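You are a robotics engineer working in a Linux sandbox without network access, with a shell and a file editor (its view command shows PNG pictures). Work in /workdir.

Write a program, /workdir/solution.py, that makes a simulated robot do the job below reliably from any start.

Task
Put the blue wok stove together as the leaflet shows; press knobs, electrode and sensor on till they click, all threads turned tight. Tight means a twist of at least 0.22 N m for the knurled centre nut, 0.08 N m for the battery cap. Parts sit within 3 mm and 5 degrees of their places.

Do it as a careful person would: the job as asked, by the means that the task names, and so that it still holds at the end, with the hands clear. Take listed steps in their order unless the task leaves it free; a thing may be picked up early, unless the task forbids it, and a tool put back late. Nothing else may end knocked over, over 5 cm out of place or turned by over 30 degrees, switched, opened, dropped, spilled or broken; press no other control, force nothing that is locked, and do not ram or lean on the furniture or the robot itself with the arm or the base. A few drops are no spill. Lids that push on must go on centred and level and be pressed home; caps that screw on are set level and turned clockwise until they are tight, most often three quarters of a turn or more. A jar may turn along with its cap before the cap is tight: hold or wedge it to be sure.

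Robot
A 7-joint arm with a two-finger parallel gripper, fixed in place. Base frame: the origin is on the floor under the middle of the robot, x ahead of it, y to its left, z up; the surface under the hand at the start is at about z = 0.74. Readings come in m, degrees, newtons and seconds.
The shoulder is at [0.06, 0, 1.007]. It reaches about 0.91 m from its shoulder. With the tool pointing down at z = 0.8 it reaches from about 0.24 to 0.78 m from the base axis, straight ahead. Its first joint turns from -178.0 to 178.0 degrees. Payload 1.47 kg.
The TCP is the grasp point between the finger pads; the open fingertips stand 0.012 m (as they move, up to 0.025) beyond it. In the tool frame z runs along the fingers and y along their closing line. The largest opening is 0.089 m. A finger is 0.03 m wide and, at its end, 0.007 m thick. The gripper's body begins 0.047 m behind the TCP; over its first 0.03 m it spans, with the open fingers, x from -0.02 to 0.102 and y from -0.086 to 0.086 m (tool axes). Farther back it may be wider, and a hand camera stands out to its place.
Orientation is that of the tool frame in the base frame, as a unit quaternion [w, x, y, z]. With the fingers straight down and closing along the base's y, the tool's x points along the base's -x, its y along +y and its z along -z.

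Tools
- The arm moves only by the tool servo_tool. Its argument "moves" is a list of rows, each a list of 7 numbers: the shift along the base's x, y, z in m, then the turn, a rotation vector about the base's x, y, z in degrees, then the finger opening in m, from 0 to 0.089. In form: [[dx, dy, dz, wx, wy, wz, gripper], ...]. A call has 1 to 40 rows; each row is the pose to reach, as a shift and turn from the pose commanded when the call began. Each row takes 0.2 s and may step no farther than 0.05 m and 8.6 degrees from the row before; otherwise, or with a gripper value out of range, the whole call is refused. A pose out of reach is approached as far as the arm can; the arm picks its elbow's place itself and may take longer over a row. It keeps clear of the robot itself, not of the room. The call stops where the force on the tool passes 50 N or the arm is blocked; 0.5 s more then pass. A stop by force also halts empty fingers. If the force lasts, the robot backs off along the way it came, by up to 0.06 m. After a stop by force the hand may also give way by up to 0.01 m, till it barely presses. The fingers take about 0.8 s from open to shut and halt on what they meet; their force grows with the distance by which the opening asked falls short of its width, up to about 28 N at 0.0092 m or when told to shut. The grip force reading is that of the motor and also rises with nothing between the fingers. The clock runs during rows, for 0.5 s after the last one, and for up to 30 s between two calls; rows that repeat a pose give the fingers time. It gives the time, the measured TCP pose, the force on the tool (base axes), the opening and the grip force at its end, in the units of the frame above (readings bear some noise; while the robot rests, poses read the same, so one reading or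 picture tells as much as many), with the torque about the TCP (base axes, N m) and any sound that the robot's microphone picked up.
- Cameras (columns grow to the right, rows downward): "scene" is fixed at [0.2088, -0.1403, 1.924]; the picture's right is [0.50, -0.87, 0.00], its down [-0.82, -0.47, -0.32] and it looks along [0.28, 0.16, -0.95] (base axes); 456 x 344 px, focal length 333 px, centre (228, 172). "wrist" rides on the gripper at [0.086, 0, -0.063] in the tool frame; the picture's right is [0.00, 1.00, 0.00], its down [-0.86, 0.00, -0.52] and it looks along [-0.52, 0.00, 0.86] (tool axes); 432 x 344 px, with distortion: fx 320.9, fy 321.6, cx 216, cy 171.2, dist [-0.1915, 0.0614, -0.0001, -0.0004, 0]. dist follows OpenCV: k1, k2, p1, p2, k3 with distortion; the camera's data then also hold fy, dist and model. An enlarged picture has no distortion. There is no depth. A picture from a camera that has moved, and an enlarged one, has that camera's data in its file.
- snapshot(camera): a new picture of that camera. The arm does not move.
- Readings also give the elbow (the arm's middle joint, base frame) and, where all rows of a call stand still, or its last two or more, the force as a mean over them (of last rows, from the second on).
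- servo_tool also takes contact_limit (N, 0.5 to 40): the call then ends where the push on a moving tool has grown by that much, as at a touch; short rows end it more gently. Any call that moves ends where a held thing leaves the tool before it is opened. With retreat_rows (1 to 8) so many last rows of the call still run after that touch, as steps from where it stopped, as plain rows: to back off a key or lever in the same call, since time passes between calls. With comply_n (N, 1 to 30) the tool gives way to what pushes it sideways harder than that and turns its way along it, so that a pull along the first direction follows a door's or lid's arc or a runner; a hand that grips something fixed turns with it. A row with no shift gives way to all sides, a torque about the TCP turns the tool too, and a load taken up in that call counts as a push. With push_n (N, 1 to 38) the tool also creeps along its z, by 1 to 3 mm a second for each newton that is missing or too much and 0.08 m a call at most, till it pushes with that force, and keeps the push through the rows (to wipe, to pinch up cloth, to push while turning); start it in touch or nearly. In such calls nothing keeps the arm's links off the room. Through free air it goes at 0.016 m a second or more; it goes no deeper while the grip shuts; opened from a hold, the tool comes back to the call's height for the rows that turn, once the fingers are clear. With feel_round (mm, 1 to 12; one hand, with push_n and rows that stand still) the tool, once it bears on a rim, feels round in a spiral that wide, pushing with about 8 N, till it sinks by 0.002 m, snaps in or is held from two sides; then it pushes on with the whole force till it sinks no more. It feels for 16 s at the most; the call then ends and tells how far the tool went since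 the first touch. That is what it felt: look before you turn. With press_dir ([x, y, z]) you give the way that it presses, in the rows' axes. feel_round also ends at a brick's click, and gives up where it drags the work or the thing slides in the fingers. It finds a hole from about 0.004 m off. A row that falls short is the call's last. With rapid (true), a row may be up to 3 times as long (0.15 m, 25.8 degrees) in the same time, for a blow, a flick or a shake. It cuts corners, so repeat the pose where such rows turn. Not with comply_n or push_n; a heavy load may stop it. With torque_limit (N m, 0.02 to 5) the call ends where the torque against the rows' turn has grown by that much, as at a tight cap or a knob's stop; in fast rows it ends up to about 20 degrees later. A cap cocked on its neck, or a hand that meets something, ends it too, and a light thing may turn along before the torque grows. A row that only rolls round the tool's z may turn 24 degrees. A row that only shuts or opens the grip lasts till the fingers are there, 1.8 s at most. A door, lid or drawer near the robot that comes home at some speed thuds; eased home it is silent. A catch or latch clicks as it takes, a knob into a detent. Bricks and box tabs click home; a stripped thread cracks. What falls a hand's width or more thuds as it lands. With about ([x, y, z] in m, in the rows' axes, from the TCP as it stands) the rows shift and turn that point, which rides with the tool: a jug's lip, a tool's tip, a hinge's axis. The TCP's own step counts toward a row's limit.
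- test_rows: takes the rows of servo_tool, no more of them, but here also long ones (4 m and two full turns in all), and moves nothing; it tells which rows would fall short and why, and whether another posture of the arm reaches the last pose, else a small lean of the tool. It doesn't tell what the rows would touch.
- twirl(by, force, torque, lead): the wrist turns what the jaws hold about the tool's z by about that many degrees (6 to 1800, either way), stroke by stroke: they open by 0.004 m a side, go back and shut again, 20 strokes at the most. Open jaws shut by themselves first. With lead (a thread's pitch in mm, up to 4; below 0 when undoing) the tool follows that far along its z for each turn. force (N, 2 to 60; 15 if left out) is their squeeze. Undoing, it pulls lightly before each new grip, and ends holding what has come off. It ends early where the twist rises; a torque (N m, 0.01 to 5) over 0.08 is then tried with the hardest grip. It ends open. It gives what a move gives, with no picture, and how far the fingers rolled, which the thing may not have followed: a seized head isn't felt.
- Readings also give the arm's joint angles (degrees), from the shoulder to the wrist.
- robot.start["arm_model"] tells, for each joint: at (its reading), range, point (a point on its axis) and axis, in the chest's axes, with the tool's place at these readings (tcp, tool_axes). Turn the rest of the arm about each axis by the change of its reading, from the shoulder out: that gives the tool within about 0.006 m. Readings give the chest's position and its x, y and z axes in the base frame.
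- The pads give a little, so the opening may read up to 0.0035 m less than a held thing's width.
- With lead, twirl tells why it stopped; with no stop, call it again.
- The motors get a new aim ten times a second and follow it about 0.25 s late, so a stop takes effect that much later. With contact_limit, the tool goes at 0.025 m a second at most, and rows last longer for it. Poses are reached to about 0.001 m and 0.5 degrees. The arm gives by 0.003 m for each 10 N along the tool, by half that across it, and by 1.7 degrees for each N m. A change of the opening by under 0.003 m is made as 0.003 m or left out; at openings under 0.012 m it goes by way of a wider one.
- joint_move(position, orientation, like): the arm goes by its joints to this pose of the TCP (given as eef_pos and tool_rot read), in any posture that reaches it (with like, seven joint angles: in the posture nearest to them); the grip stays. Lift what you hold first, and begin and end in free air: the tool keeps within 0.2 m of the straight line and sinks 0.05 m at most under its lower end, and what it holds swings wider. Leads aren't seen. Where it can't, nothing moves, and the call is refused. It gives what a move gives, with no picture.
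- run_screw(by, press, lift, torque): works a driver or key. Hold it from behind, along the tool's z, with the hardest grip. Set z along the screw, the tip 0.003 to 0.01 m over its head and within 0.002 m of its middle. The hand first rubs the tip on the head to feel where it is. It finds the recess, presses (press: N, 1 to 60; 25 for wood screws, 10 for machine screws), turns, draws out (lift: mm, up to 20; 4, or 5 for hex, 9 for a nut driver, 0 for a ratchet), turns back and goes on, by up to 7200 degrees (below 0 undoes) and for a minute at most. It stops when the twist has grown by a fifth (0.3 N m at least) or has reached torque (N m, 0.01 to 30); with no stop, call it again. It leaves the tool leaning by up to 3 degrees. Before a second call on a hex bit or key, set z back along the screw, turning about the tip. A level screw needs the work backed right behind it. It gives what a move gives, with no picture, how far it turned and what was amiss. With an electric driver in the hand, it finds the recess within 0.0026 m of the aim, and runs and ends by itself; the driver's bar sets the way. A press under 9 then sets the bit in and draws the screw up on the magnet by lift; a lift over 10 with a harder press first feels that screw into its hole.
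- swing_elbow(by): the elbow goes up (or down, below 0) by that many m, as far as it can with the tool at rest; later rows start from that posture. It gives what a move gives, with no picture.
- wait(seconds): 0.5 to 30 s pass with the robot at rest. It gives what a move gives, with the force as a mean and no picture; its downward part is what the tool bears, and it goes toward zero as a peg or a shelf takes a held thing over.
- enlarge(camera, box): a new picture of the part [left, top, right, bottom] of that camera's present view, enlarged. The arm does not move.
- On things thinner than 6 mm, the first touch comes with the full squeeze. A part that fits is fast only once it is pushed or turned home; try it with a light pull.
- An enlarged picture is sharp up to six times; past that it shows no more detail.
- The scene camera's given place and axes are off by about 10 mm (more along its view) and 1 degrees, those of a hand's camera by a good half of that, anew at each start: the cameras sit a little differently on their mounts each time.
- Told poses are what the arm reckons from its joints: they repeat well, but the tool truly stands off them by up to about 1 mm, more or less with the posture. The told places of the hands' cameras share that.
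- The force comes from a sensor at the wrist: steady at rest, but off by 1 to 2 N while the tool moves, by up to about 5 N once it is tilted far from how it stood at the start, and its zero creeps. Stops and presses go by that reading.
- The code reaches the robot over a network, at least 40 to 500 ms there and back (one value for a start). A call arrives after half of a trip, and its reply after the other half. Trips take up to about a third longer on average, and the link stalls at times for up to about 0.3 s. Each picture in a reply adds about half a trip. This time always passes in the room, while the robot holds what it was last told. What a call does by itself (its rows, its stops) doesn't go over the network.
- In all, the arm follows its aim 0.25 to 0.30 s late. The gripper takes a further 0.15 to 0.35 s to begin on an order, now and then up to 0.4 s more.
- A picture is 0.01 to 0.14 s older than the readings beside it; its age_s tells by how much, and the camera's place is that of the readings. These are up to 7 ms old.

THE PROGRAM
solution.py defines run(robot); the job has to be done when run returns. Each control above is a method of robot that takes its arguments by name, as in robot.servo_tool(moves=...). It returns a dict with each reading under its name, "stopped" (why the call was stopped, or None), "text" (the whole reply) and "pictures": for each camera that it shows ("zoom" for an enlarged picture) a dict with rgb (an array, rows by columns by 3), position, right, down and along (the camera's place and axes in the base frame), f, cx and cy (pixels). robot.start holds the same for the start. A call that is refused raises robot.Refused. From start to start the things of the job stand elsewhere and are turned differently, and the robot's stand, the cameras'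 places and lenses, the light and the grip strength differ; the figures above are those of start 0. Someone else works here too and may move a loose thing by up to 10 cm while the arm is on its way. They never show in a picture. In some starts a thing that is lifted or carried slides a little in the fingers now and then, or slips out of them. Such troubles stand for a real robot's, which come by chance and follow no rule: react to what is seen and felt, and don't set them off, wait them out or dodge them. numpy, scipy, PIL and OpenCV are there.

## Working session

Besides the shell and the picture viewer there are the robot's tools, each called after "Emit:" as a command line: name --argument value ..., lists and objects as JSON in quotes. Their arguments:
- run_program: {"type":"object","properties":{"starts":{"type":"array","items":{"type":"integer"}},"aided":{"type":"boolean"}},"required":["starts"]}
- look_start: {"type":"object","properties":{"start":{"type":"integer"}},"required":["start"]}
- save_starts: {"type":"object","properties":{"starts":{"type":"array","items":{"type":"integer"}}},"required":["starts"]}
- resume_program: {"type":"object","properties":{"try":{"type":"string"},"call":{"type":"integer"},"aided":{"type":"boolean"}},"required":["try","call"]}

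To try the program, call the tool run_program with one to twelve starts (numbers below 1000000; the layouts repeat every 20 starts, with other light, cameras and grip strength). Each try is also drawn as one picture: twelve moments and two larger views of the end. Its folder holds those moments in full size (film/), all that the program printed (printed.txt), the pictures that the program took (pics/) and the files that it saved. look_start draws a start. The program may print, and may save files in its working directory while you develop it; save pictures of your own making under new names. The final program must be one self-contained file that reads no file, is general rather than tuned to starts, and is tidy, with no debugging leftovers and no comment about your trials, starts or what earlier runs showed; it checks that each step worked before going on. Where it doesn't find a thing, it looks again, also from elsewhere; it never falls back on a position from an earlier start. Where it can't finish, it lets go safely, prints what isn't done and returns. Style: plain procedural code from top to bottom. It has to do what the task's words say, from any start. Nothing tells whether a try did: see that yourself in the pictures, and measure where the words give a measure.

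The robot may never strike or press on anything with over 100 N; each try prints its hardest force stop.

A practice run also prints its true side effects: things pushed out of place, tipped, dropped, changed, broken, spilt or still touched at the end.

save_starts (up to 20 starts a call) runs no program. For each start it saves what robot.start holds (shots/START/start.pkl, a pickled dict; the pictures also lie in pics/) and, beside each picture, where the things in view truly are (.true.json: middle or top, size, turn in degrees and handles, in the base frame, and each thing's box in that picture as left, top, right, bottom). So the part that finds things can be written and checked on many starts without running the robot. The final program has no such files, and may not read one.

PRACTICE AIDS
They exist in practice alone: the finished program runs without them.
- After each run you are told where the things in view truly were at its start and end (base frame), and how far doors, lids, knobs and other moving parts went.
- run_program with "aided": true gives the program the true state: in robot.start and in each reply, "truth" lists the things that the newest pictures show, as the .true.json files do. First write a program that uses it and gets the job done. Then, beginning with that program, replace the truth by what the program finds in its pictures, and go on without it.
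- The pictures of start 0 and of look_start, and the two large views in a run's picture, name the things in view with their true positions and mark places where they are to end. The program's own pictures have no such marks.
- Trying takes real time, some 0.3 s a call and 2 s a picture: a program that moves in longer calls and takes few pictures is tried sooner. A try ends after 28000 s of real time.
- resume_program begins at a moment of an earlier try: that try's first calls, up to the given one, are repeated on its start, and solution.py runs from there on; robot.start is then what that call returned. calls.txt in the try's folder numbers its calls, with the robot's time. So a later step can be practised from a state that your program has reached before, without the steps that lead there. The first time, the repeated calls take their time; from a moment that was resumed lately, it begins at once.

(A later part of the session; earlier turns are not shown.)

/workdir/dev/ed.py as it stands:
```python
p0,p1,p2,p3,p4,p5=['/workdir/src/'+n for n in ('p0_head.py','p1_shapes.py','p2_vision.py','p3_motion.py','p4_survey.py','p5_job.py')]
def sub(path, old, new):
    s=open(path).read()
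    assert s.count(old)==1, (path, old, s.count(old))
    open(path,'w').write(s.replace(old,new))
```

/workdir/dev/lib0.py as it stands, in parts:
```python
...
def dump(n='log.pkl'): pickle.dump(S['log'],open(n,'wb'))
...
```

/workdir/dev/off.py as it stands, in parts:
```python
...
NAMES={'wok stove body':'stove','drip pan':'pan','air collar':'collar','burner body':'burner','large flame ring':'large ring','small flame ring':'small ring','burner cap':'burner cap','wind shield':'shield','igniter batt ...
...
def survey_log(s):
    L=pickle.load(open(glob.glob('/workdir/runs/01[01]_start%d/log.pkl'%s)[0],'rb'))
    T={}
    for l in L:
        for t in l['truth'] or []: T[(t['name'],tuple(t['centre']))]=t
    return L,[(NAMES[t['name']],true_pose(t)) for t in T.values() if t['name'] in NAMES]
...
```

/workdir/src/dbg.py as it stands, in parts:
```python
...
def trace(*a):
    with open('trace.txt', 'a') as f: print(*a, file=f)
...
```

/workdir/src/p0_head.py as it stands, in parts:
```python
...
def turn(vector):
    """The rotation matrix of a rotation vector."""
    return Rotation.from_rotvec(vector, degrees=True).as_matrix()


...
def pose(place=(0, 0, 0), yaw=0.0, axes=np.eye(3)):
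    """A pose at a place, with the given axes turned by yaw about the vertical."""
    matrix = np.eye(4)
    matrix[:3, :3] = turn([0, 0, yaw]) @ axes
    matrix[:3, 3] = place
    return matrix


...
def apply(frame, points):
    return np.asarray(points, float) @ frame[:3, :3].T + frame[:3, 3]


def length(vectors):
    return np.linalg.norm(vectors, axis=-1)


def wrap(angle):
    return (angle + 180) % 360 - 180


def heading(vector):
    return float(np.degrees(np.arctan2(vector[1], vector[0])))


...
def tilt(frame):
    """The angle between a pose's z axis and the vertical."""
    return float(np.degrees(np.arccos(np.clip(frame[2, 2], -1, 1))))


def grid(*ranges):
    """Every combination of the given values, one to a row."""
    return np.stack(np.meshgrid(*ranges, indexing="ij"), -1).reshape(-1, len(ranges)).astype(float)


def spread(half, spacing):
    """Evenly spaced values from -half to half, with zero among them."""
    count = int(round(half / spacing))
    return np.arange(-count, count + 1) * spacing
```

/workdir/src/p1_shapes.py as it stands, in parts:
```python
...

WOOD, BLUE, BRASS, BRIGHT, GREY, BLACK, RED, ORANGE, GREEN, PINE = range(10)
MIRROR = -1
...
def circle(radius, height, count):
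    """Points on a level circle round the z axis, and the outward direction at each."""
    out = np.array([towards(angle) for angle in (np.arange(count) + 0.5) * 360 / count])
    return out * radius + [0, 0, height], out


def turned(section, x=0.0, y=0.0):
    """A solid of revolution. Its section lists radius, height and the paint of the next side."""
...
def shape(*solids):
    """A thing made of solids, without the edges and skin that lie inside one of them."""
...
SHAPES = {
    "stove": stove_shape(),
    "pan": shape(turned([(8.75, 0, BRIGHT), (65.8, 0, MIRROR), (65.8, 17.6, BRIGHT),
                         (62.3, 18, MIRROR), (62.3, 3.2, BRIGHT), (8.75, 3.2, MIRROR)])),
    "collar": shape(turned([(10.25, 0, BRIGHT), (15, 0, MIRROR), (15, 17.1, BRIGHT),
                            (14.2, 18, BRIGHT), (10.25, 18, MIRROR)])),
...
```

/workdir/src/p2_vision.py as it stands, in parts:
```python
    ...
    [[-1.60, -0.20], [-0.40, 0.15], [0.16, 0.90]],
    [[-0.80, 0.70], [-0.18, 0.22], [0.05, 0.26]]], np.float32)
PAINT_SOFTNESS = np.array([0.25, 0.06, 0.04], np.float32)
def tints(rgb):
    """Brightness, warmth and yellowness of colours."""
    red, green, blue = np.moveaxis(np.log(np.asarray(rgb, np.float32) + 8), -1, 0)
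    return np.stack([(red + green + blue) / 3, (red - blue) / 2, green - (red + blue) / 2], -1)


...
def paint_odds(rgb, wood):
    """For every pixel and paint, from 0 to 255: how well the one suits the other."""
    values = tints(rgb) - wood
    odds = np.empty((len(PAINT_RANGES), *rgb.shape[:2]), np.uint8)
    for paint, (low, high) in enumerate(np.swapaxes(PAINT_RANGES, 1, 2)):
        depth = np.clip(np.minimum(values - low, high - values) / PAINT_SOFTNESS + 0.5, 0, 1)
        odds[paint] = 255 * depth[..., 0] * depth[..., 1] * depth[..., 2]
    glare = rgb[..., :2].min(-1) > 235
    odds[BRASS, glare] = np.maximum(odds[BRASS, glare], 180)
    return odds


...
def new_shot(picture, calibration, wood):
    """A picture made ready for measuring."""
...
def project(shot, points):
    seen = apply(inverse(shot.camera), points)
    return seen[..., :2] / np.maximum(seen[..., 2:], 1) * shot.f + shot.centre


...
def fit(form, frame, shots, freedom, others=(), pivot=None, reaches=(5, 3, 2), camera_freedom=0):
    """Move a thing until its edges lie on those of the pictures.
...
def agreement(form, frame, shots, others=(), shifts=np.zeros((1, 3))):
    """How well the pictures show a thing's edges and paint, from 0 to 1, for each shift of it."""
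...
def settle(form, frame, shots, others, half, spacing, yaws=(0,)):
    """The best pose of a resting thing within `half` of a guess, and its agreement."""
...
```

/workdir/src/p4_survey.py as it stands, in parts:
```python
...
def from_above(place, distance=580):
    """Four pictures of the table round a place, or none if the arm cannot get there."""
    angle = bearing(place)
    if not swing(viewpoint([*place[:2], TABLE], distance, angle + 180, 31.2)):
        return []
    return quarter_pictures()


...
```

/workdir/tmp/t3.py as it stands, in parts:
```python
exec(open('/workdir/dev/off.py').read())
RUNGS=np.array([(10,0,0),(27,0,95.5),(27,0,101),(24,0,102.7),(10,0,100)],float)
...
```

View /workdir/tmp/a.png

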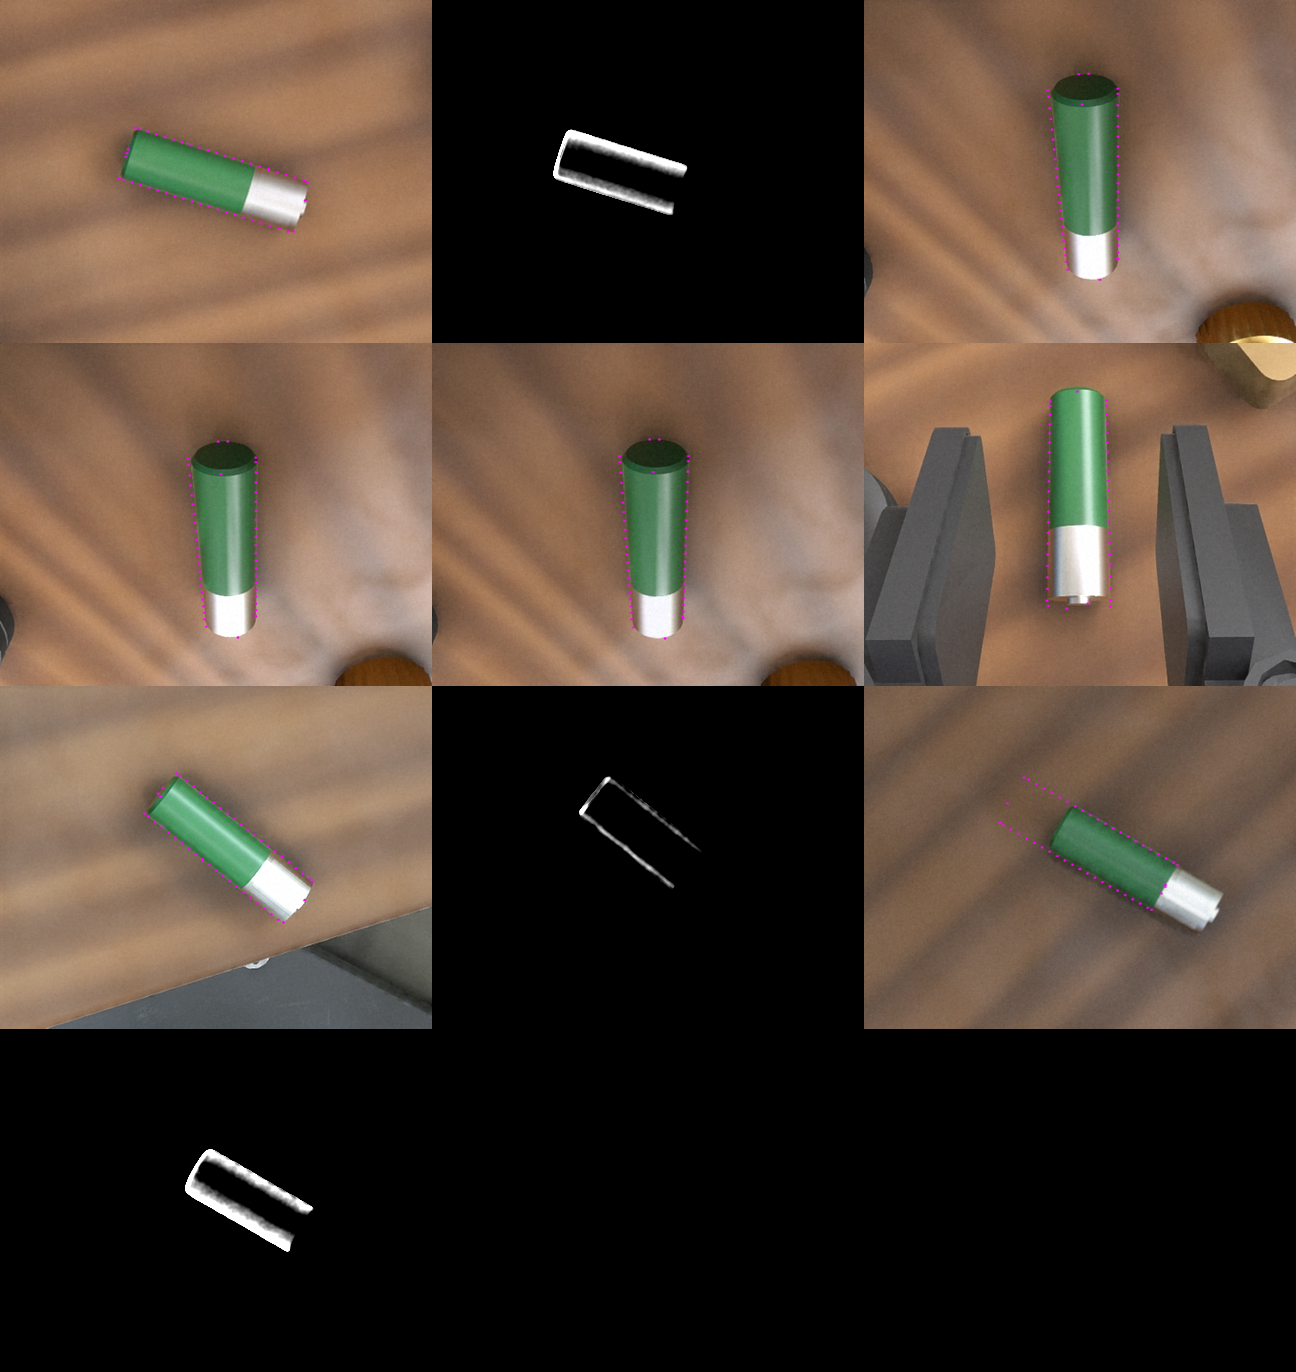

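```bash
cd /workdir && python3 - <<'EOF'
exec(open('/workdir/dev/off.py').read())
items=[]
for r in glob.glob('/workdir/runs/02[45]_start*'):
    L=pickle.load(open(r+'/log.pkl','rb'))
    for i,label,things in L['kept']:
        k,T=things[0]
        if label.split()[-1] in('toppled','hover') and tilt(T)>45:
            name=k.replace('lying ',''); p=L['pictures'][i]
            t=[t for t in p['truth'] or [] if NAMES.get(t['name'])==name and t['tilt']>80]
            if t and length(np.array(t[0]['centre'])*1000-apply(T,SHAPES[name].middle))<16: items.append((name,label,T,p,np.array(t[0]['centre'])*1000))
pickle.dump(items,open('tmp/lying.pkl','wb')); print(len(items))
V=[]
for name,label,T,p,c in items:
    if name=='battery':
        z=new_shot(p,p['cal'],p['wood']); P=np.round(project(z,c+[0,0,5]+grid(np.arange(-15,0,3),[-4,-2,0,2,4],[0])@turn([0,0,heading(T[:3,2])]).T)).astype(int)
        V.append(tints(z.soft[P[:,1],P[:,0]])-p['wood'])
print(np.percentile(np.vstack(V),[1,5,25,50,75,95,99],axis=0))
EOF
```

```text
83
[[-0.35 -0.39  0.  ]
 [-0.26 -0.36  0.02]
 [-0.11 -0.33  0.36]
 [ 0.01 -0.31  0.44]
 [ 0.17 -0.29  0.5 ]
 [ 0.71 -0.23  0.58]
 [ 0.86 -0.2   0.61]]
```

```bash
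cd /workdir && python3 - <<'EOF'
exec(open('/workdir/dev/ed.py').read())
sub(p1,'WOOD, BLUE, BRASS, BRIGHT, GREY, BLACK, RED, ORANGE, GREEN, PINE = range(10)','WOOD, BLUE, BRASS, BRIGHT, GREY, BLACK, RED, ORANGE, GREEN, PINE, LIT_GREEN = range(11)')
sub(p2,'''    [[-0.80, 0.70], [-0.18, 0.22], [0.05, 0.26]]], np.float32)''','''    [[-0.80, 0.70], [-0.18, 0.22], [0.05, 0.26]],
    [[-0.70, 0.50], [-0.45, -0.12], [0.27, 0.90]]], np.float32)''')
sub(p2,'''    return odds
''','''    odds[GREEN] = np.maximum(odds[GREEN], odds[LIT_GREEN])
    return odds
''')
EOF
python3 - <<'EOF'
exec(open('/workdir/dev/off.py').read())
items=pickle.load(open('tmp/lying.pkl','rb'))
def variant(name,sel):
    f=SHAPES[name]; return SimpleNamespace(**{**vars(f),'edges':f.edges[sel(f.edges)]})
sels={'5':lambda e:slice(None,None,5),'r>5':lambda e:length(e[:,:2])>5,'r>5/2':lambda e:np.flatnonzero(length(e[:,:2])>5)[::2],'2':lambda e:slice(None,None,2)}
import collections
R=collections.defaultdict(list)
for name,label,T,p,c in items:
    z=new_shot(p,p['cal'],p['wood'])
    for k,sel in sels.items():
        f=variant(name,sel)
        g=pose(np.r_[(c-apply(T,f.middle))[:2]+[2,-2],0])@T
        fr,sc=settle(f,g,[z],(),6,1,np.r_[spread(10,5),180+spread(10,5)])
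        R[name,label.split()[-1],k].append((sc,length((apply(fr,f.middle)-c)[:2]),abs(wrap(heading(fr[:3,2])-heading(T[:3,2])))))
for k in sorted(R):
    a=np.array(R[k]); print(k,len(a),'score',np.percentile(a[:,0],[0,50]),'err',np.percentile(a[:,1],[50,100]),'flips',(a[:,2]>90).sum())
EOF
```

```text
('battery', 'hover', '2') 5 score [0.33 0.37] err [0.84 0.99] flips 0
('battery', 'hover', '5') 5 score [0.32 0.38] err [0.86 1.23] flips 0
('battery', 'hover', 'r>5') 5 score [0.36 0.39] err [0.72 0.83] flips 0
('battery', 'hover', 'r>5/2') 5 score [0.33 0.37] err [0.84 0.99] flips 0
('battery', 'toppled', '2') 29 score [0.3  0.53] err [1.32 2.24] flips 5
('battery', 'toppled', '5') 29 score [0.31 0.54] err [1.38 3.27] flips 5
('battery', 'toppled', 'r>5') 29 score [0.29 0.48] err [1.32 2.24] flips 5
('battery', 'toppled', 'r>5/2') 29 score [0.3  0.53] err [1.32 2.24] flips 5
('electrode', 'hover', '2') 13 score [0.5  0.53] err [1.27 2.15] flips 0
('electrode', 'hover', '5') 13 score [0.58 0.61] err [1.22 2.13] flips 0
('electrode', 'hover', 'r>5') 13 score [0.47 0.62] err [1.31 1.62] flips 0
('electrode', 'hover', 'r>5/2') 13 score [0.58 0.65] err [1.31 1.6 ] flips 0
('electrode', 'toppled', '2') 5 score [0.48 0.49] err [0.92 1.82] flips 0
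('electrode', 'toppled', '5') 5 score [0.64 0.64] err [0.84 1.55] flips 0
('electrode', 'toppled', 'r>5') 5 score [0.58 0.59] err [1.41 1.85] flips 0
('electrode', 'toppled', 'r>5/2') 5 score [0.66 0.67] err [1.44 1.86] flips 0
('sensor', 'hover', '2') 10 score [0.35 0.4 ] err [0.7  1.99] flips 0
('sensor', 'hover', '5') 10 score [0.46 0.51] err [0.66 1.94] flips 0
('sensor', 'hover', 'r>5') 10 score [0.39 0.42] err [0.87 1.93] flips 0
('sensor', 'hover', 'r>5/2') 10 score [0.43 0.51] err [0.84 1.94] flips 0
('sensor', 'toppled', '2') 21 score [0.29 0.36] err [0.63 1.4 ] flips 0
('sensor', 'toppled', '5') 21 score [0.47 0.53] err [0.76 1.68] flips 0
('sensor', 'toppled', 'r>5') 21 score [0.37 0.45] err [1.2  1.88] flips 0
('sensor', 'toppled', 'r>5/2') 21 score [0.42 0.55] err [1.06 1.81] flips 0
```

```bash
cd /workdir && python3 - <<'EOF'
exec(open('/workdir/dev/off.py').read())
items=[i for i in pickle.load(open('tmp/lying.pkl','rb')) if i[0]=='battery']
ups=[]
for r in sorted(glob.glob('/workdir/runs/021_start*')):
    L=pickle.load(open(r+'/log.pkl','rb'))
    for i,label,things in L['kept']:
        if label in('battery hover','battery held','battery carried','battery ended'): ups.append((label,things[0][1],L['pictures'][i]))
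    del L
import collections
for rad,top,band in ((7.2,49,0),(7.0,49,0),(7.0,48.5,0),(6.9,48.5,0),(7.0,48.5,1)):
    f=shape(turned([(0, 0, BRIGHT), (rad, 0, GREEN), (rad, 34, MIRROR), (rad, top, BRIGHT),(0, top+1, BRIGHT)]))
    if band:
        pts,out=circle(rad,35,21); f.edges=np.vstack([f.edges,np.c_[pts,-out[:,1],out[:,0],0*out[:,0]]])
    fl=SimpleNamespace(**{**vars(f),'edges':f.edges[::2]})
    R=collections.defaultdict(list)
    for name,label,T,p,c in items[:40]:
        z=new_shot(p,p['cal'],p['wood'])
        g=pose(np.r_[(c-apply(T,f.middle))[:2]+[2,-2],0])@T
        fr,sc=settle(fl,g,[z],(),6,1,np.r_[spread(5,5),180+spread(5,5)])
        R['lying '+label].append(sc)
    for label,T,p in ups:
        z=new_shot(p,p['cal'],p['wood']); oth=[(SHAPES['stove'],p['things']['stove'])]
        fr=fit(f,T,[z],(1,1,0,0,0,0),oth); R[label].append(agreement(f,fr,[z],oth)[0])
    print(rad,top,band,{k:np.round(np.percentile(v,[0,50]),2).tolist() for k,v in R.items()})
EOF
```

```text
7.2 49 0 {'lying battery toppled': [0.3, 0.53], 'lying battery hover': [0.33, 0.37], 'battery hover': [0.31, 0.76], 'battery held': [0.36, 0.67], 'battery carried': [0.21, 0.54], 'battery ended': [0.41, 0.55]}
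7.0 49 0 {'lying battery toppled': [0.31, 0.54], 'lying battery hover': [0.38, 0.42], 'battery hover': [0.34, 0.8], 'battery held': [0.38, 0.74], 'battery carried': [0.2, 0.54], 'battery ended': [0.37, 0.53]}
7.0 48.5 0 {'lying battery toppled': [0.33, 0.55], 'lying battery hover': [0.39, 0.42], 'battery hover': [0.35, 0.81], 'battery held': [0.38, 0.75], 'battery carried': [0.19, 0.5], 'battery ended': [0.36, 0.53]}
6.9 48.5 0 {'lying battery toppled': [0.33, 0.55], 'lying battery hover': [0.39, 0.42], 'battery hover': [0.3, 0.8], 'battery held': [0.36, 0.77], 'battery carried': [0.18, 0.47], 'battery ended': [0.3, 0.5]}
7.0 48.5 1 {'lying battery toppled': [0.26, 0.48], 'lying battery hover': [0.35, 0.39], 'battery hover': [0.32, 0.73], 'battery held': [0.34, 0.65], 'battery carried': [0.18, 0.43], 'battery ended': [0.36, 0.52]}
```

```bash
cd /workdir && cat > dev/margins.py <<'EOF'
import glob,re,sys,collections,numpy as np
def nums(s): return [float(x) for x in re.findall(r'-?\d+\.?\d*(?:e-?\d+)?',s)]
R=collections.defaultdict(list)
for d in sum([glob.glob('/workdir/runs/%s*'%a) for a in sys.argv[1:]],[]):
    name='survey'; tag=d.split('/')[-1].replace('_start','s')
    for l in open(d+'/trace.txt'):
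        l=re.sub(r'\s+',' ',l.strip()).replace('np.float64','')
        if l.startswith('=='): name=re.sub(r' \d','',' '.join(l.split()[1:-1])); continue
        k=l.split(' ')[0]; v=nums(l)
        if k=='hover': R['hover',name].append((v[3],tag))
        if k in('ended','side'): R[k,name].append((v[4],tag))
        if k=='stove' and name!='survey': R['stove ratio',''].append((v[4],tag+name))
        if k=='stove' and name=='survey': R['stove survey',''].append((v[-1],tag))
        if k=='calibrated': R['calibrated',''].append((v[-1],tag))
        if k=='found' and name=='survey':
            n=re.sub(r' \d','',l[6:l.index('[')].strip())
            if n!='leaflet':
                s=[float(x) for x in re.findall(r'\), (\d\.\d+)\)',l)] or v[-1:] if '[]' not in l else [0]
                R['found',n].append((max(s),tag))
for k in sorted(R):
    v=sorted(R[k]); print(k,len(v),'med',v[len(v)//2][0],v[:3])
EOF
python3 dev/margins.py 018 021 | cut -c1-150
```

```text
('calibrated', '') 24 med 0.72 [(0.66, '021s25'), (0.67, '021s39'), (0.69, '021s23')]
('ended', 'battery') 21 med 0.59 [(0.41, '021s25'), (0.46, '018s16'), (0.49, '021s39')]
('ended', 'battery cap') 20 med 0.49 [(0.34, '021s24'), (0.37, '018s13'), (0.37, '021s25')]
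('ended', 'burner') 24 med 0.72 [(0.63, '021s25'), (0.64, '021s29'), (0.66, '018s18')]
('ended', 'burner cap') 24 med 0.74 [(0.63, '018s18'), (0.68, '021s38'), (0.7, '018s14')]
('ended', 'collar') 24 med 0.52 [(0.4, '018s16'), (0.44, '018s15'), (0.45, '021s26')]
('ended', 'large ring') 24 med 0.78 [(0.62, '018s14'), (0.65, '021s24'), (0.71, '021s30')]
('ended', 'nut') 24 med 0.6 [(0.39, '018s18'), (0.39, '021s25'), (0.41, '018s12')]
('ended', 'pan') 24 med 0.7 [(0.64, '021s25'), (0.66, '021s21'), (0.66, '021s33')]
('ended', 'shield') 24 med 0.76 [(0.69, '018s16'), (0.69, '018s19'), (0.7, '021s25')]
('ended', 'small ring') 24 med 0.81 [(0.66, '018s15'), (0.73, '018s14'), (0.74, '021s25')]
('ended', 'support') 102 med 0.76 [(0.04, '018s10'), (0.64, '021s39'), (0.69, '018s14')]
('found', 'battery') 24 med 0.6 [(0.52, '018s14'), (0.52, '021s25'), (0.52, '021s26')]
('found', 'battery cap') 24 med 0.52 [(0.39, '018s14'), (0.39, '021s29'), (0.4, '018s2')]
('found', 'burner') 24 med 0.76 [(0.67, '018s18'), (0.68, '021s21'), (0.68, '021s39')]
('found', 'burner cap') 24 med 0.65 [(0.45, '021s38'), (0.51, '021s29'), (0.52, '018s18')]
('found', 'collar') 24 med 0.81 [(0.67, '021s21'), (0.72, '021s39'), (0.76, '018s14')]
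('found', 'electrode') 24 med 0.46 [(0.38, '021s25'), (0.4, '018s11'), (0.4, '018s18')]
('found', 'holder') 24 med 0.79 [(0.71, '018s7'), (0.74, '018s14'), (0.75, '018s10')]
('found', 'knob') 72 med 0.81 [(0.73, '018s13'), (0.73, '018s13'), (0.76, '021s21')]
('found', 'large ring') 24 med 0.88 [(0.73, '021s26'), (0.8, '018s12'), (0.82, '018s14')]
('found', 'nut') 25 med 0.8 [(0, '021s30'), (0.65, '021s25'), (0.67, '018s14')]
('found', 'pan') 24 med 0.91 [(0.87, '018s14'), (0.89, '021s26'), (0.89, '021s29')]
('found', 'rack') 24 med 0.53 [(0.45, '021s21'), (0.46, '021s25'), (0.49, '018s13')]
('found', 'sensor') 24 med 0.5 [(0.37, '018s2'), (0.39, '021s39'), (0.4, '018s15')]
('found', 'shield') 24 med 0.84 [(0.76, '021s29'), (0.79, '021s38'), (0.8, '018s2')]
('found', 'small ring') 24 med 0.82 [(0.68, '018s19'), (0.69, '021s39'), (0.7, '018s13')]
('found', 'support') 96 med 0.56 [(0.42, '018s13'), (0.45, '018s13'), (0.46, '018s13')]
('hover', 'battery') 21 med 0.73 [(0.31, '021s25'), (0.59, '018s16'), (0.66, '018s19')]
('hover', 'battery cap') 27 med 0.51 [(0.39, '018s16'), (0.39, '021s25'), (0.42, '018s14')]
('hover', 'burner') 24 med 0.74 [(0.64, '021s25'), (0.65, '021s26'), (0.66, '018s18')]
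('hover', 'burner cap') 27 med 0.74 [(0.63, '021s29'), (0.67, '021s25'), (0.67, '021s26')]
('hover', 'collar') 24 med 0.73 [(0.68, '021s24'), (0.69, '018s14'), (0.69, '018s17')]
('hover', 'electrode') 24 med 0.62 [(0.5, '018s14'), (0.53, '018s13'), (0.54, '021s29')]
('hover', 'knob') 60 med 0.65 [(0.55, '018s14'), (0.56, '018s14'), (0.58, '018s16')]
('hover', 'large ring') 25 med 0.77 [(0.56, '021s25'), (0.59, '018s15'), (0.62, '018s12')]
('hover', 'nut') 28 med 0.58 [(0.0, '018s16'), (0.0, '018s18'), (0.48, '018s14')]
('hover', 'pan') 24 med 0.76 [(0.7, '021s25'), (0.71, '018s18'), (0.71, '021s26')]
('hover', 'sensor') 24 med 0.69 [(0.63, '021s29'), (0.64, '018s18'), (0.66, '018s16')]
('hover', 'shield') 26 med 0.81 [(0.01, '018s17'), (0.63, '018s17'), (0.75, '021s29')]
('hover', 'small ring') 24 med 0.74 [(0.62, '021s28'), (0.65, '021s23'), (0.65, '021s25')]
('hover', 'support') 106 med 0.71 [(0.03, '018s18'), (0.07, '018s18'), (0.35, '021s25')]
('side', 'support') 43 med 0.77 [(0.63, '021s25'), (0.64, '021s38'), (0.66, '021s33')]
('stove ratio', '') 779 med 3.08 [(1.4, '021s25support'), (1.44, '021s39support'), (1.47, '018s19support')]
('stove survey', '') 24 med 0.7044378861989119 [(0.6228365474802575, '021s25'), (0.6704910728253165, '018s18'), (0.6832609140869141, '021s23')]
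```

```bash
cd /workdir && ls && wc -l src/*.py && cat src/p0_head.py src/p1_shapes.py
```

```text
dev
pics
runs
shots
solution.py
src
start0
tmp
   57 src/dbg.py
   86 src/p0_head.py
  217 src/p1_shapes.py
  381 src/p2_vision.py
  258 src/p3_motion.py
  335 src/p4_survey.py
  649 src/p5_job.py
 1983 total
"""Puts the blue wok stove together as its leaflet shows.

Everything is measured with the wrist camera, by fitting models of the parts to its pictures.
Lengths are in mm and angles in degrees; a pose is a 4 x 4 matrix in the robot's base frame.
"""
from types import SimpleNamespace

import cv2
import numpy as np
from scipy.optimize import least_squares
from scipy.spatial import cKDTree
from scipy.spatial.transform import Rotation

TABLE = 740.0


# ---------------------------------------------------------------------------------------------
# Poses
# ---------------------------------------------------------------------------------------------

def turn(vector):
    """The rotation matrix of a rotation vector."""
    return Rotation.from_rotvec(vector, degrees=True).as_matrix()


def turn_between(a, b):
    """The rotation vector that takes the axes of pose a to those of pose b."""
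    return Rotation.from_matrix(b[:3, :3] @ a[:3, :3].T).as_rotvec(degrees=True)


def pose(place=(0, 0, 0), yaw=0.0, axes=np.eye(3)):
    """A pose at a place, with the given axes turned by yaw about the vertical."""
    matrix = np.eye(4)
    matrix[:3, :3] = turn([0, 0, yaw]) @ axes
    matrix[:3, 3] = place
    return matrix


def step(change):
    """The pose that shifts by change[:3] and turns by the rotation vector change[3:]."""
    return pose(change[:3], axes=turn(change[3:]))


def raised(frame, height):
    return pose((0, 0, height)) @ frame


def inverse(frame):
    return np.linalg.inv(frame)


def apply(frame, points):
    return np.asarray(points, float) @ frame[:3, :3].T + frame[:3, 3]


def length(vectors):
    return np.linalg.norm(vectors, axis=-1)


def wrap(angle):
    return (angle + 180) % 360 - 180


def heading(vector):
    return float(np.degrees(np.arctan2(vector[1], vector[0])))


def towards(angle):
    return np.array([np.cos(np.radians(angle)), np.sin(np.radians(angle)), 0.0])


def tilt(frame):
    """The angle between a pose's z axis and the vertical."""
    return float(np.degrees(np.arccos(np.clip(frame[2, 2], -1, 1))))


def grid(*ranges):
    """Every combination of the given values, one to a row."""
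    return np.stack(np.meshgrid(*ranges, indexing="ij"), -1).reshape(-1, len(ranges)).astype(float)


def spread(half, spacing):
    """Evenly spaced values from -half to half, with zero among them."""
    count = int(round(half / spacing))
    return np.arange(-count, count + 1) * spacing


# ---------------------------------------------------------------------------------------------
# Shapes: every thing is made of turned and extruded solids
# ---------------------------------------------------------------------------------------------

WOOD, BLUE, BRASS, BRIGHT, GREY, BLACK, RED, ORANGE, GREEN, PINE, LIT_GREEN = range(11)
MIRROR = -1
CELLS_PER_MM = 4
FLAT = np.array([[1.0, 0, 0], [0, 0, -1], [0, 1, 0]])


def section_map(outline):
    """A bitmap of what lies well inside an outline, and the place of its first cell."""
    corner = outline.min(0) - 1
    cells = (outline - corner) * CELLS_PER_MM
    bitmap = np.zeros(np.ceil(cells.max(0)[::-1]).astype(int) + 5, np.uint8)
    cv2.fillPoly(bitmap, [np.round(cells).astype(np.int32)], 1)
    return cv2.erode(bitmap, np.ones((5, 5), np.uint8)) > 0, corner


def sides_of(outline):
    """Start, end and outward normal of each side of an anticlockwise outline, and whether the
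    side begins at a sharp corner."""
    ends = np.roll(outline, -1, 0)
    along = (ends - outline) / length(ends - outline)[:, None]
    sharp = (along * np.roll(along, 1, 0)).sum(1) < np.cos(np.radians(28))
    return zip(outline, ends, along[:, ::-1] * [1, -1], sharp)


def points_between(a, b, spacing):
    count = max(1, round(float(length(b - a)) / spacing))
    return a + (b - a) * ((np.arange(count) + 0.5) / count)[:, None]


def circle(radius, height, count):
    """Points on a level circle round the z axis, and the outward direction at each."""
    out = np.array([towards(angle) for angle in (np.arange(count) + 0.5) * 360 / count])
    return out * radius + [0, 0, height], out


def turned(section, x=0.0, y=0.0):
    """A solid of revolution. Its section lists radius, height and the paint of the next side."""
    outline = np.array([corner[:2] for corner in section], float)
    edges, skin, walls = [], [], []
    for (a, b, normal, sharp), (_, _, paint) in zip(sides_of(outline), section):
        if max(a[0], b[0]) == 0:
            continue
        if sharp and a[0] > 1:
            points, out = circle(a[0], a[1], max(12, round(8 * a[0] ** 0.5)))
            edges += [[*p, -o[1], o[0], 0] for p, o in zip(points, out)]
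        if normal[0] > 0.5:
            walls += [[*p, *normal] for p in points_between(a, b, 2.5)]
        for radius, height in points_between(a, b, 6):
            points, out = circle(radius, height, max(8, round(radius * 0.8)))
            skin += [[*p, *(o[:2] * normal[0]), normal[1], paint] for p, o in zip(points, out)]
    return solid(pose((x, y, 0)), outline, None, edges, skin, walls)


def extruded(outline, thickness, paint, frame=np.eye(4), crisp=True):
    """A plate whose outline lies in the x-z plane of a frame; soft edges are not modelled."""
    outline = np.array(outline, float)
    half = thickness / 2
    edges, skin = [], []
    for a, b, normal, sharp in sides_of(outline):
        across = points_between(np.array([-half]), np.array([half]), 5)[:, 0]
        edges += [[u, y, v, -normal[1], 0, normal[0]]
                  for u, v in points_between(a, b, 3) for y in (-half, half)]
        edges += [[a[0], y, a[1], 0, 1, 0] for y in across if sharp]
        skin += [[u, y, v, normal[0], 0, normal[1], paint]
                 for u, v in points_between(a, b, 6) for y in across]
    spacing = 5 if np.ptp(outline, axis=0).max() < 120 else 10
    for u, v in grid(*[np.arange(low + spacing / 2, high, spacing)
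                       for low, high in zip(outline.min(0), outline.max(0))]):
        if cv2.pointPolygonTest(outline.astype(np.float32), (u, v), True) > 1.5:
            skin += [[u, side * half, v, 0, side, 0, paint] for side in (-1, 1)]
    return solid(frame, outline, half, edges if crisp else [], skin, [])


def solid(frame, outline, half, edges, skin, walls):
    bitmap, corner = section_map(outline)
    edges, skin = np.reshape(edges, (-1, 6)), np.reshape(skin, (-1, 7))
    for rows in (edges, skin):
        rows[:, :3], rows[:, 3:6] = apply(frame, rows[:, :3]), rows[:, 3:6] @ frame[:3, :3].T
    middle = (skin[:, :3].min(0) + skin[:, :3].max(0)) / 2
    return SimpleNamespace(frame=frame, bitmap=bitmap, corner=corner, half=half, edges=edges,
                           skin=skin, walls=np.reshape(walls, (-1, 4)), middle=middle,
                           radius=length(skin[:, :3] - middle).max() + 4)


def slab(x, y, z, paint, frame=np.eye(4), crisp=True, rounding=0.0):
    """A level block that spans the given ranges, with its upright corners rounded."""
    outline = [(cx + rounding * towards(angle)[0], cy + rounding * towards(angle)[1])
               for quarter, (cx, cy) in enumerate([
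                   (x[1] - rounding, -y[0] - rounding), (x[0] + rounding, -y[0] - rounding),
                   (x[0] + rounding, -y[1] + rounding), (x[1] - rounding, -y[1] + rounding)])
               for angle in 90 * quarter + np.linspace(0, 90, 5 if rounding else 1)]
    return extruded(outline, z[1] - z[0], paint, frame @ pose((0, 0, np.mean(z)), axes=FLAT), crisp)


def shape(*solids):
    """A thing made of solids, without the edges and skin that lie inside one of them."""
    edges = np.vstack([s.edges for s in solids])
    skin = np.vstack([s.skin for s in solids])
    covered = np.zeros(len(skin), bool)
    for s in solids:
        covered |= inside(s, skin[:, :3] + skin[:, 3:6])
    skin = skin[~covered]
    hull = np.vstack([skin[:, :3], edges[:, :3]])
    return SimpleNamespace(solids=solids, edges=edges, skin=skin, hull=hull,
                           middle=(hull.min(0) + hull.max(0)) / 2, height=hull[:, 2].max(),
                           radius=length(hull[:, :2]).max())


def inside(body, points):
    """Which of the points, given in the frame of its thing, lie inside a solid."""
    x, y, z = np.moveaxis(apply(inverse(body.frame), points), -1, 0)
    u = np.hypot(x, y) if body.half is None else x
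    rows, columns = body.bitmap.shape
    hit = body.bitmap[
        np.clip(np.round((z - body.corner[1]) * CELLS_PER_MM), 0, rows - 1).astype(int),
        np.clip(np.round((u - body.corner[0]) * CELLS_PER_MM), 0, columns - 1).astype(int)]
    return hit if body.half is None else hit & (np.abs(y) < body.half - 0.4)


def probe_shape(paint):
    return shape(turned([(0, 0, MIRROR), (3, 0, MIRROR), (3, 11, paint), (6.5, 11, paint),
                         (6.5, 42, paint), (4, 46, MIRROR), (1.5, 46, MIRROR), (1.5, 56, MIRROR),
                         (0, 56, MIRROR)]))


def ring_shape(inner, outer, height, chamfer):
    return shape(turned([(inner, 0, BRASS), (outer, 0, MIRROR), (outer, height - chamfer, BRASS),
                         (outer - chamfer, height, BRASS), (inner, height, MIRROR)]))


SOCKETS = {"electrode": (0, 78), "sensor": (0, -78)}
VALVES = [(-155, 85), (-155, 29), (-155, -27)]
TUBE = (-155, -86)
SLOTS = [pose(114 * towards(angle), angle) for angle in (45, -45, 135, -135)]


def stove_shape():
    """The stove's origin is on the table under its stud; x points to its back."""
    solids = [
        slab((-187, 120), (-120, 120), (0, 40), BLUE, crisp=False, rounding=22),
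        turned([(0, 39, BLACK), (92.7, 39, BLACK), (92.7, 45.5, BLACK), (0, 45.5, BLACK)]),
        turned([(0, 44, MIRROR), (8, 44, MIRROR), (8, 90, MIRROR), (6, 93, MIRROR),
                (6, 101, MIRROR), (5, 103.4, BRASS), (0, 103.4, BRASS)]),
        turned([(8.75, 39, BLACK), (10.85, 39, BLACK), (10.85, 72, BLACK), (8.75, 72, BLACK)],
               *TUBE)]
    for (x, y), paint in zip(SOCKETS.values(), (BRIGHT, ORANGE)):
        solids.append(turned([(4.1, 44, paint), (9, 44, paint), (9, 63.5, paint),
                              (4.1, 63.5, MIRROR)], x, y))
    for x, y in VALVES:
        solids.append(turned([(0, 39, MIRROR), (9, 39, MIRROR), (9, 46, BRASS), (3, 46, MIRROR),
                              (3, 58, MIRROR), (2, 60, BRASS), (0, 60, BRASS)], x, y))
    for slot in SLOTS:
        block = slab((-14.7, 14.7), (-7.7, 7.7), (39, 66), BLUE, slot)
        mouth = slab((-12.1, 12.1), (-5.05, 5.05), (65, 66), BLUE, slot).edges
        block.edges = np.vstack([block.edges, mouth[mouth[:, 2] > 65.9]])
        block.skin[block.skin[:, 5] > 0.5, 6] = MIRROR
        solids.append(block)
    return shape(*solids)


def leaflet_shape():
    """A folded card; its origin is the middle of its front foot and x points to its back."""
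    outline = [(-212, 0), (212, 0), (212, 315), (-212, 315)]
    front = extruded(outline, 1, BRIGHT, step([0, 0, 0, 0, 30, 0]) @ pose(yaw=90))
    front.skin[front.skin[:, 2] > 70, 6] = MIRROR
    back = extruded(outline, 1, MIRROR, step([315, 0, 0, 0, -30, 0]) @ pose(yaw=90), crisp=False)
    return shape(front, back)


RACK_PLACES = [pose((0, y, 12)) for y in (-54, -18, 18, 54)]
HOLDER_PLACES = [pose((x, 0, 8)) for x in (-50, 0, 50)]

SHAPES = {
    "stove": stove_shape(),
    "pan": shape(turned([(8.75, 0, BRIGHT), (65.8, 0, MIRROR), (65.8, 17.6, BRIGHT),
                         (62.3, 18, MIRROR), (62.3, 3.2, BRIGHT), (8.75, 3.2, MIRROR)])),
    "collar": shape(turned([(10.25, 0, BRIGHT), (15, 0, MIRROR), (15, 17.1, BRIGHT),
                            (14.2, 18, BRIGHT), (10.25, 18, MIRROR)])),
    "burner": shape(turned([(8.5, 0, GREY), (60.75, 0, GREY), (60.75, 11, GREY), (45.5, 11, GREY),
                            (45.5, 15, GREY), (17.75, 15, GREY), (17.75, 27.7, GREY),
                            (8.5, 28, MIRROR)])),
    "nut": shape(turned([(0, 0, BRASS), (16.8, 0, MIRROR), (16.8, 13, BRASS), (16.25, 14, BRASS),
                         (11, 14, MIRROR), (11, 19.5, BRASS), (9.5, 21, BRASS), (0, 21, BRASS)])),
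    "small ring": ring_shape(19, 28, 20, 0.8),
    "large ring": ring_shape(47, 61, 26, 0.8),
    "burner cap": shape(turned([(0, 0, BLACK), (21, 0, BLACK), (21, 13, BLACK), (12, 15, BLACK),
                                (0, 16, BLACK)])),
    "electrode": probe_shape(BRIGHT),
    "sensor": probe_shape(ORANGE),
    "shield": shape(turned([(93.5, 0, BLUE), (97.6, 0, BLUE), (97.6, 59.7, BLUE),
                            (93.5, 60, BLUE)])),
    "support": shape(extruded([(-10, 0), (10, 0), (10, 77.5), (27, 95.5), (27, 101), (24, 102.7),
                               (10, 100), (-10, 98), (-57.5, 88.5), (-60.5, 86), (-60.5, 82.7),
                               (-57.5, 80.7), (-10, 78.5)], 6, BLACK)),
    "battery": shape(turned([(0, 0, BRIGHT), (7.2, 0, GREEN), (7.2, 34, MIRROR), (7.2, 49, BRIGHT),
                             (0, 50, BRIGHT)])),
    "battery cap": shape(turned([(0, 0, BLACK), (14.8, 0, BLACK), (14.8, 31, BLACK),
                                 (11, 34, BLACK), (0, 34, BLACK)])),
    "knob": shape(turned([(0, 0, RED), (16.7, 0, RED), (16.7, 18.5, RED), (16, 19.7, RED),
                          (8, 21.5, RED), (0, 22, RED)])),
    "leaflet": leaflet_shape(),
    "holder": shape(slab((-71, 71), (-21.5, 21.5), (0, 19), PINE, rounding=5)),
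    "rack": shape(slab((-71, 27), (-67, 67), (0, 12), PINE),
                  *[slab((-14.7, 14.7), (-7.7, 7.7), (-1, 22), PINE, place, crisp=False)
                    for place in RACK_PLACES]),
}


# These can topple. Lying on their sides, they show their long outlines far better than their rims.
SLENDER = ["electrode", "sensor", "battery", "battery cap"]
SHAPES.update({f"lying {name}": SimpleNamespace(**{**vars(SHAPES[name]), "edges": SHAPES[name].edges[::5]})
               for name in SLENDER})
```

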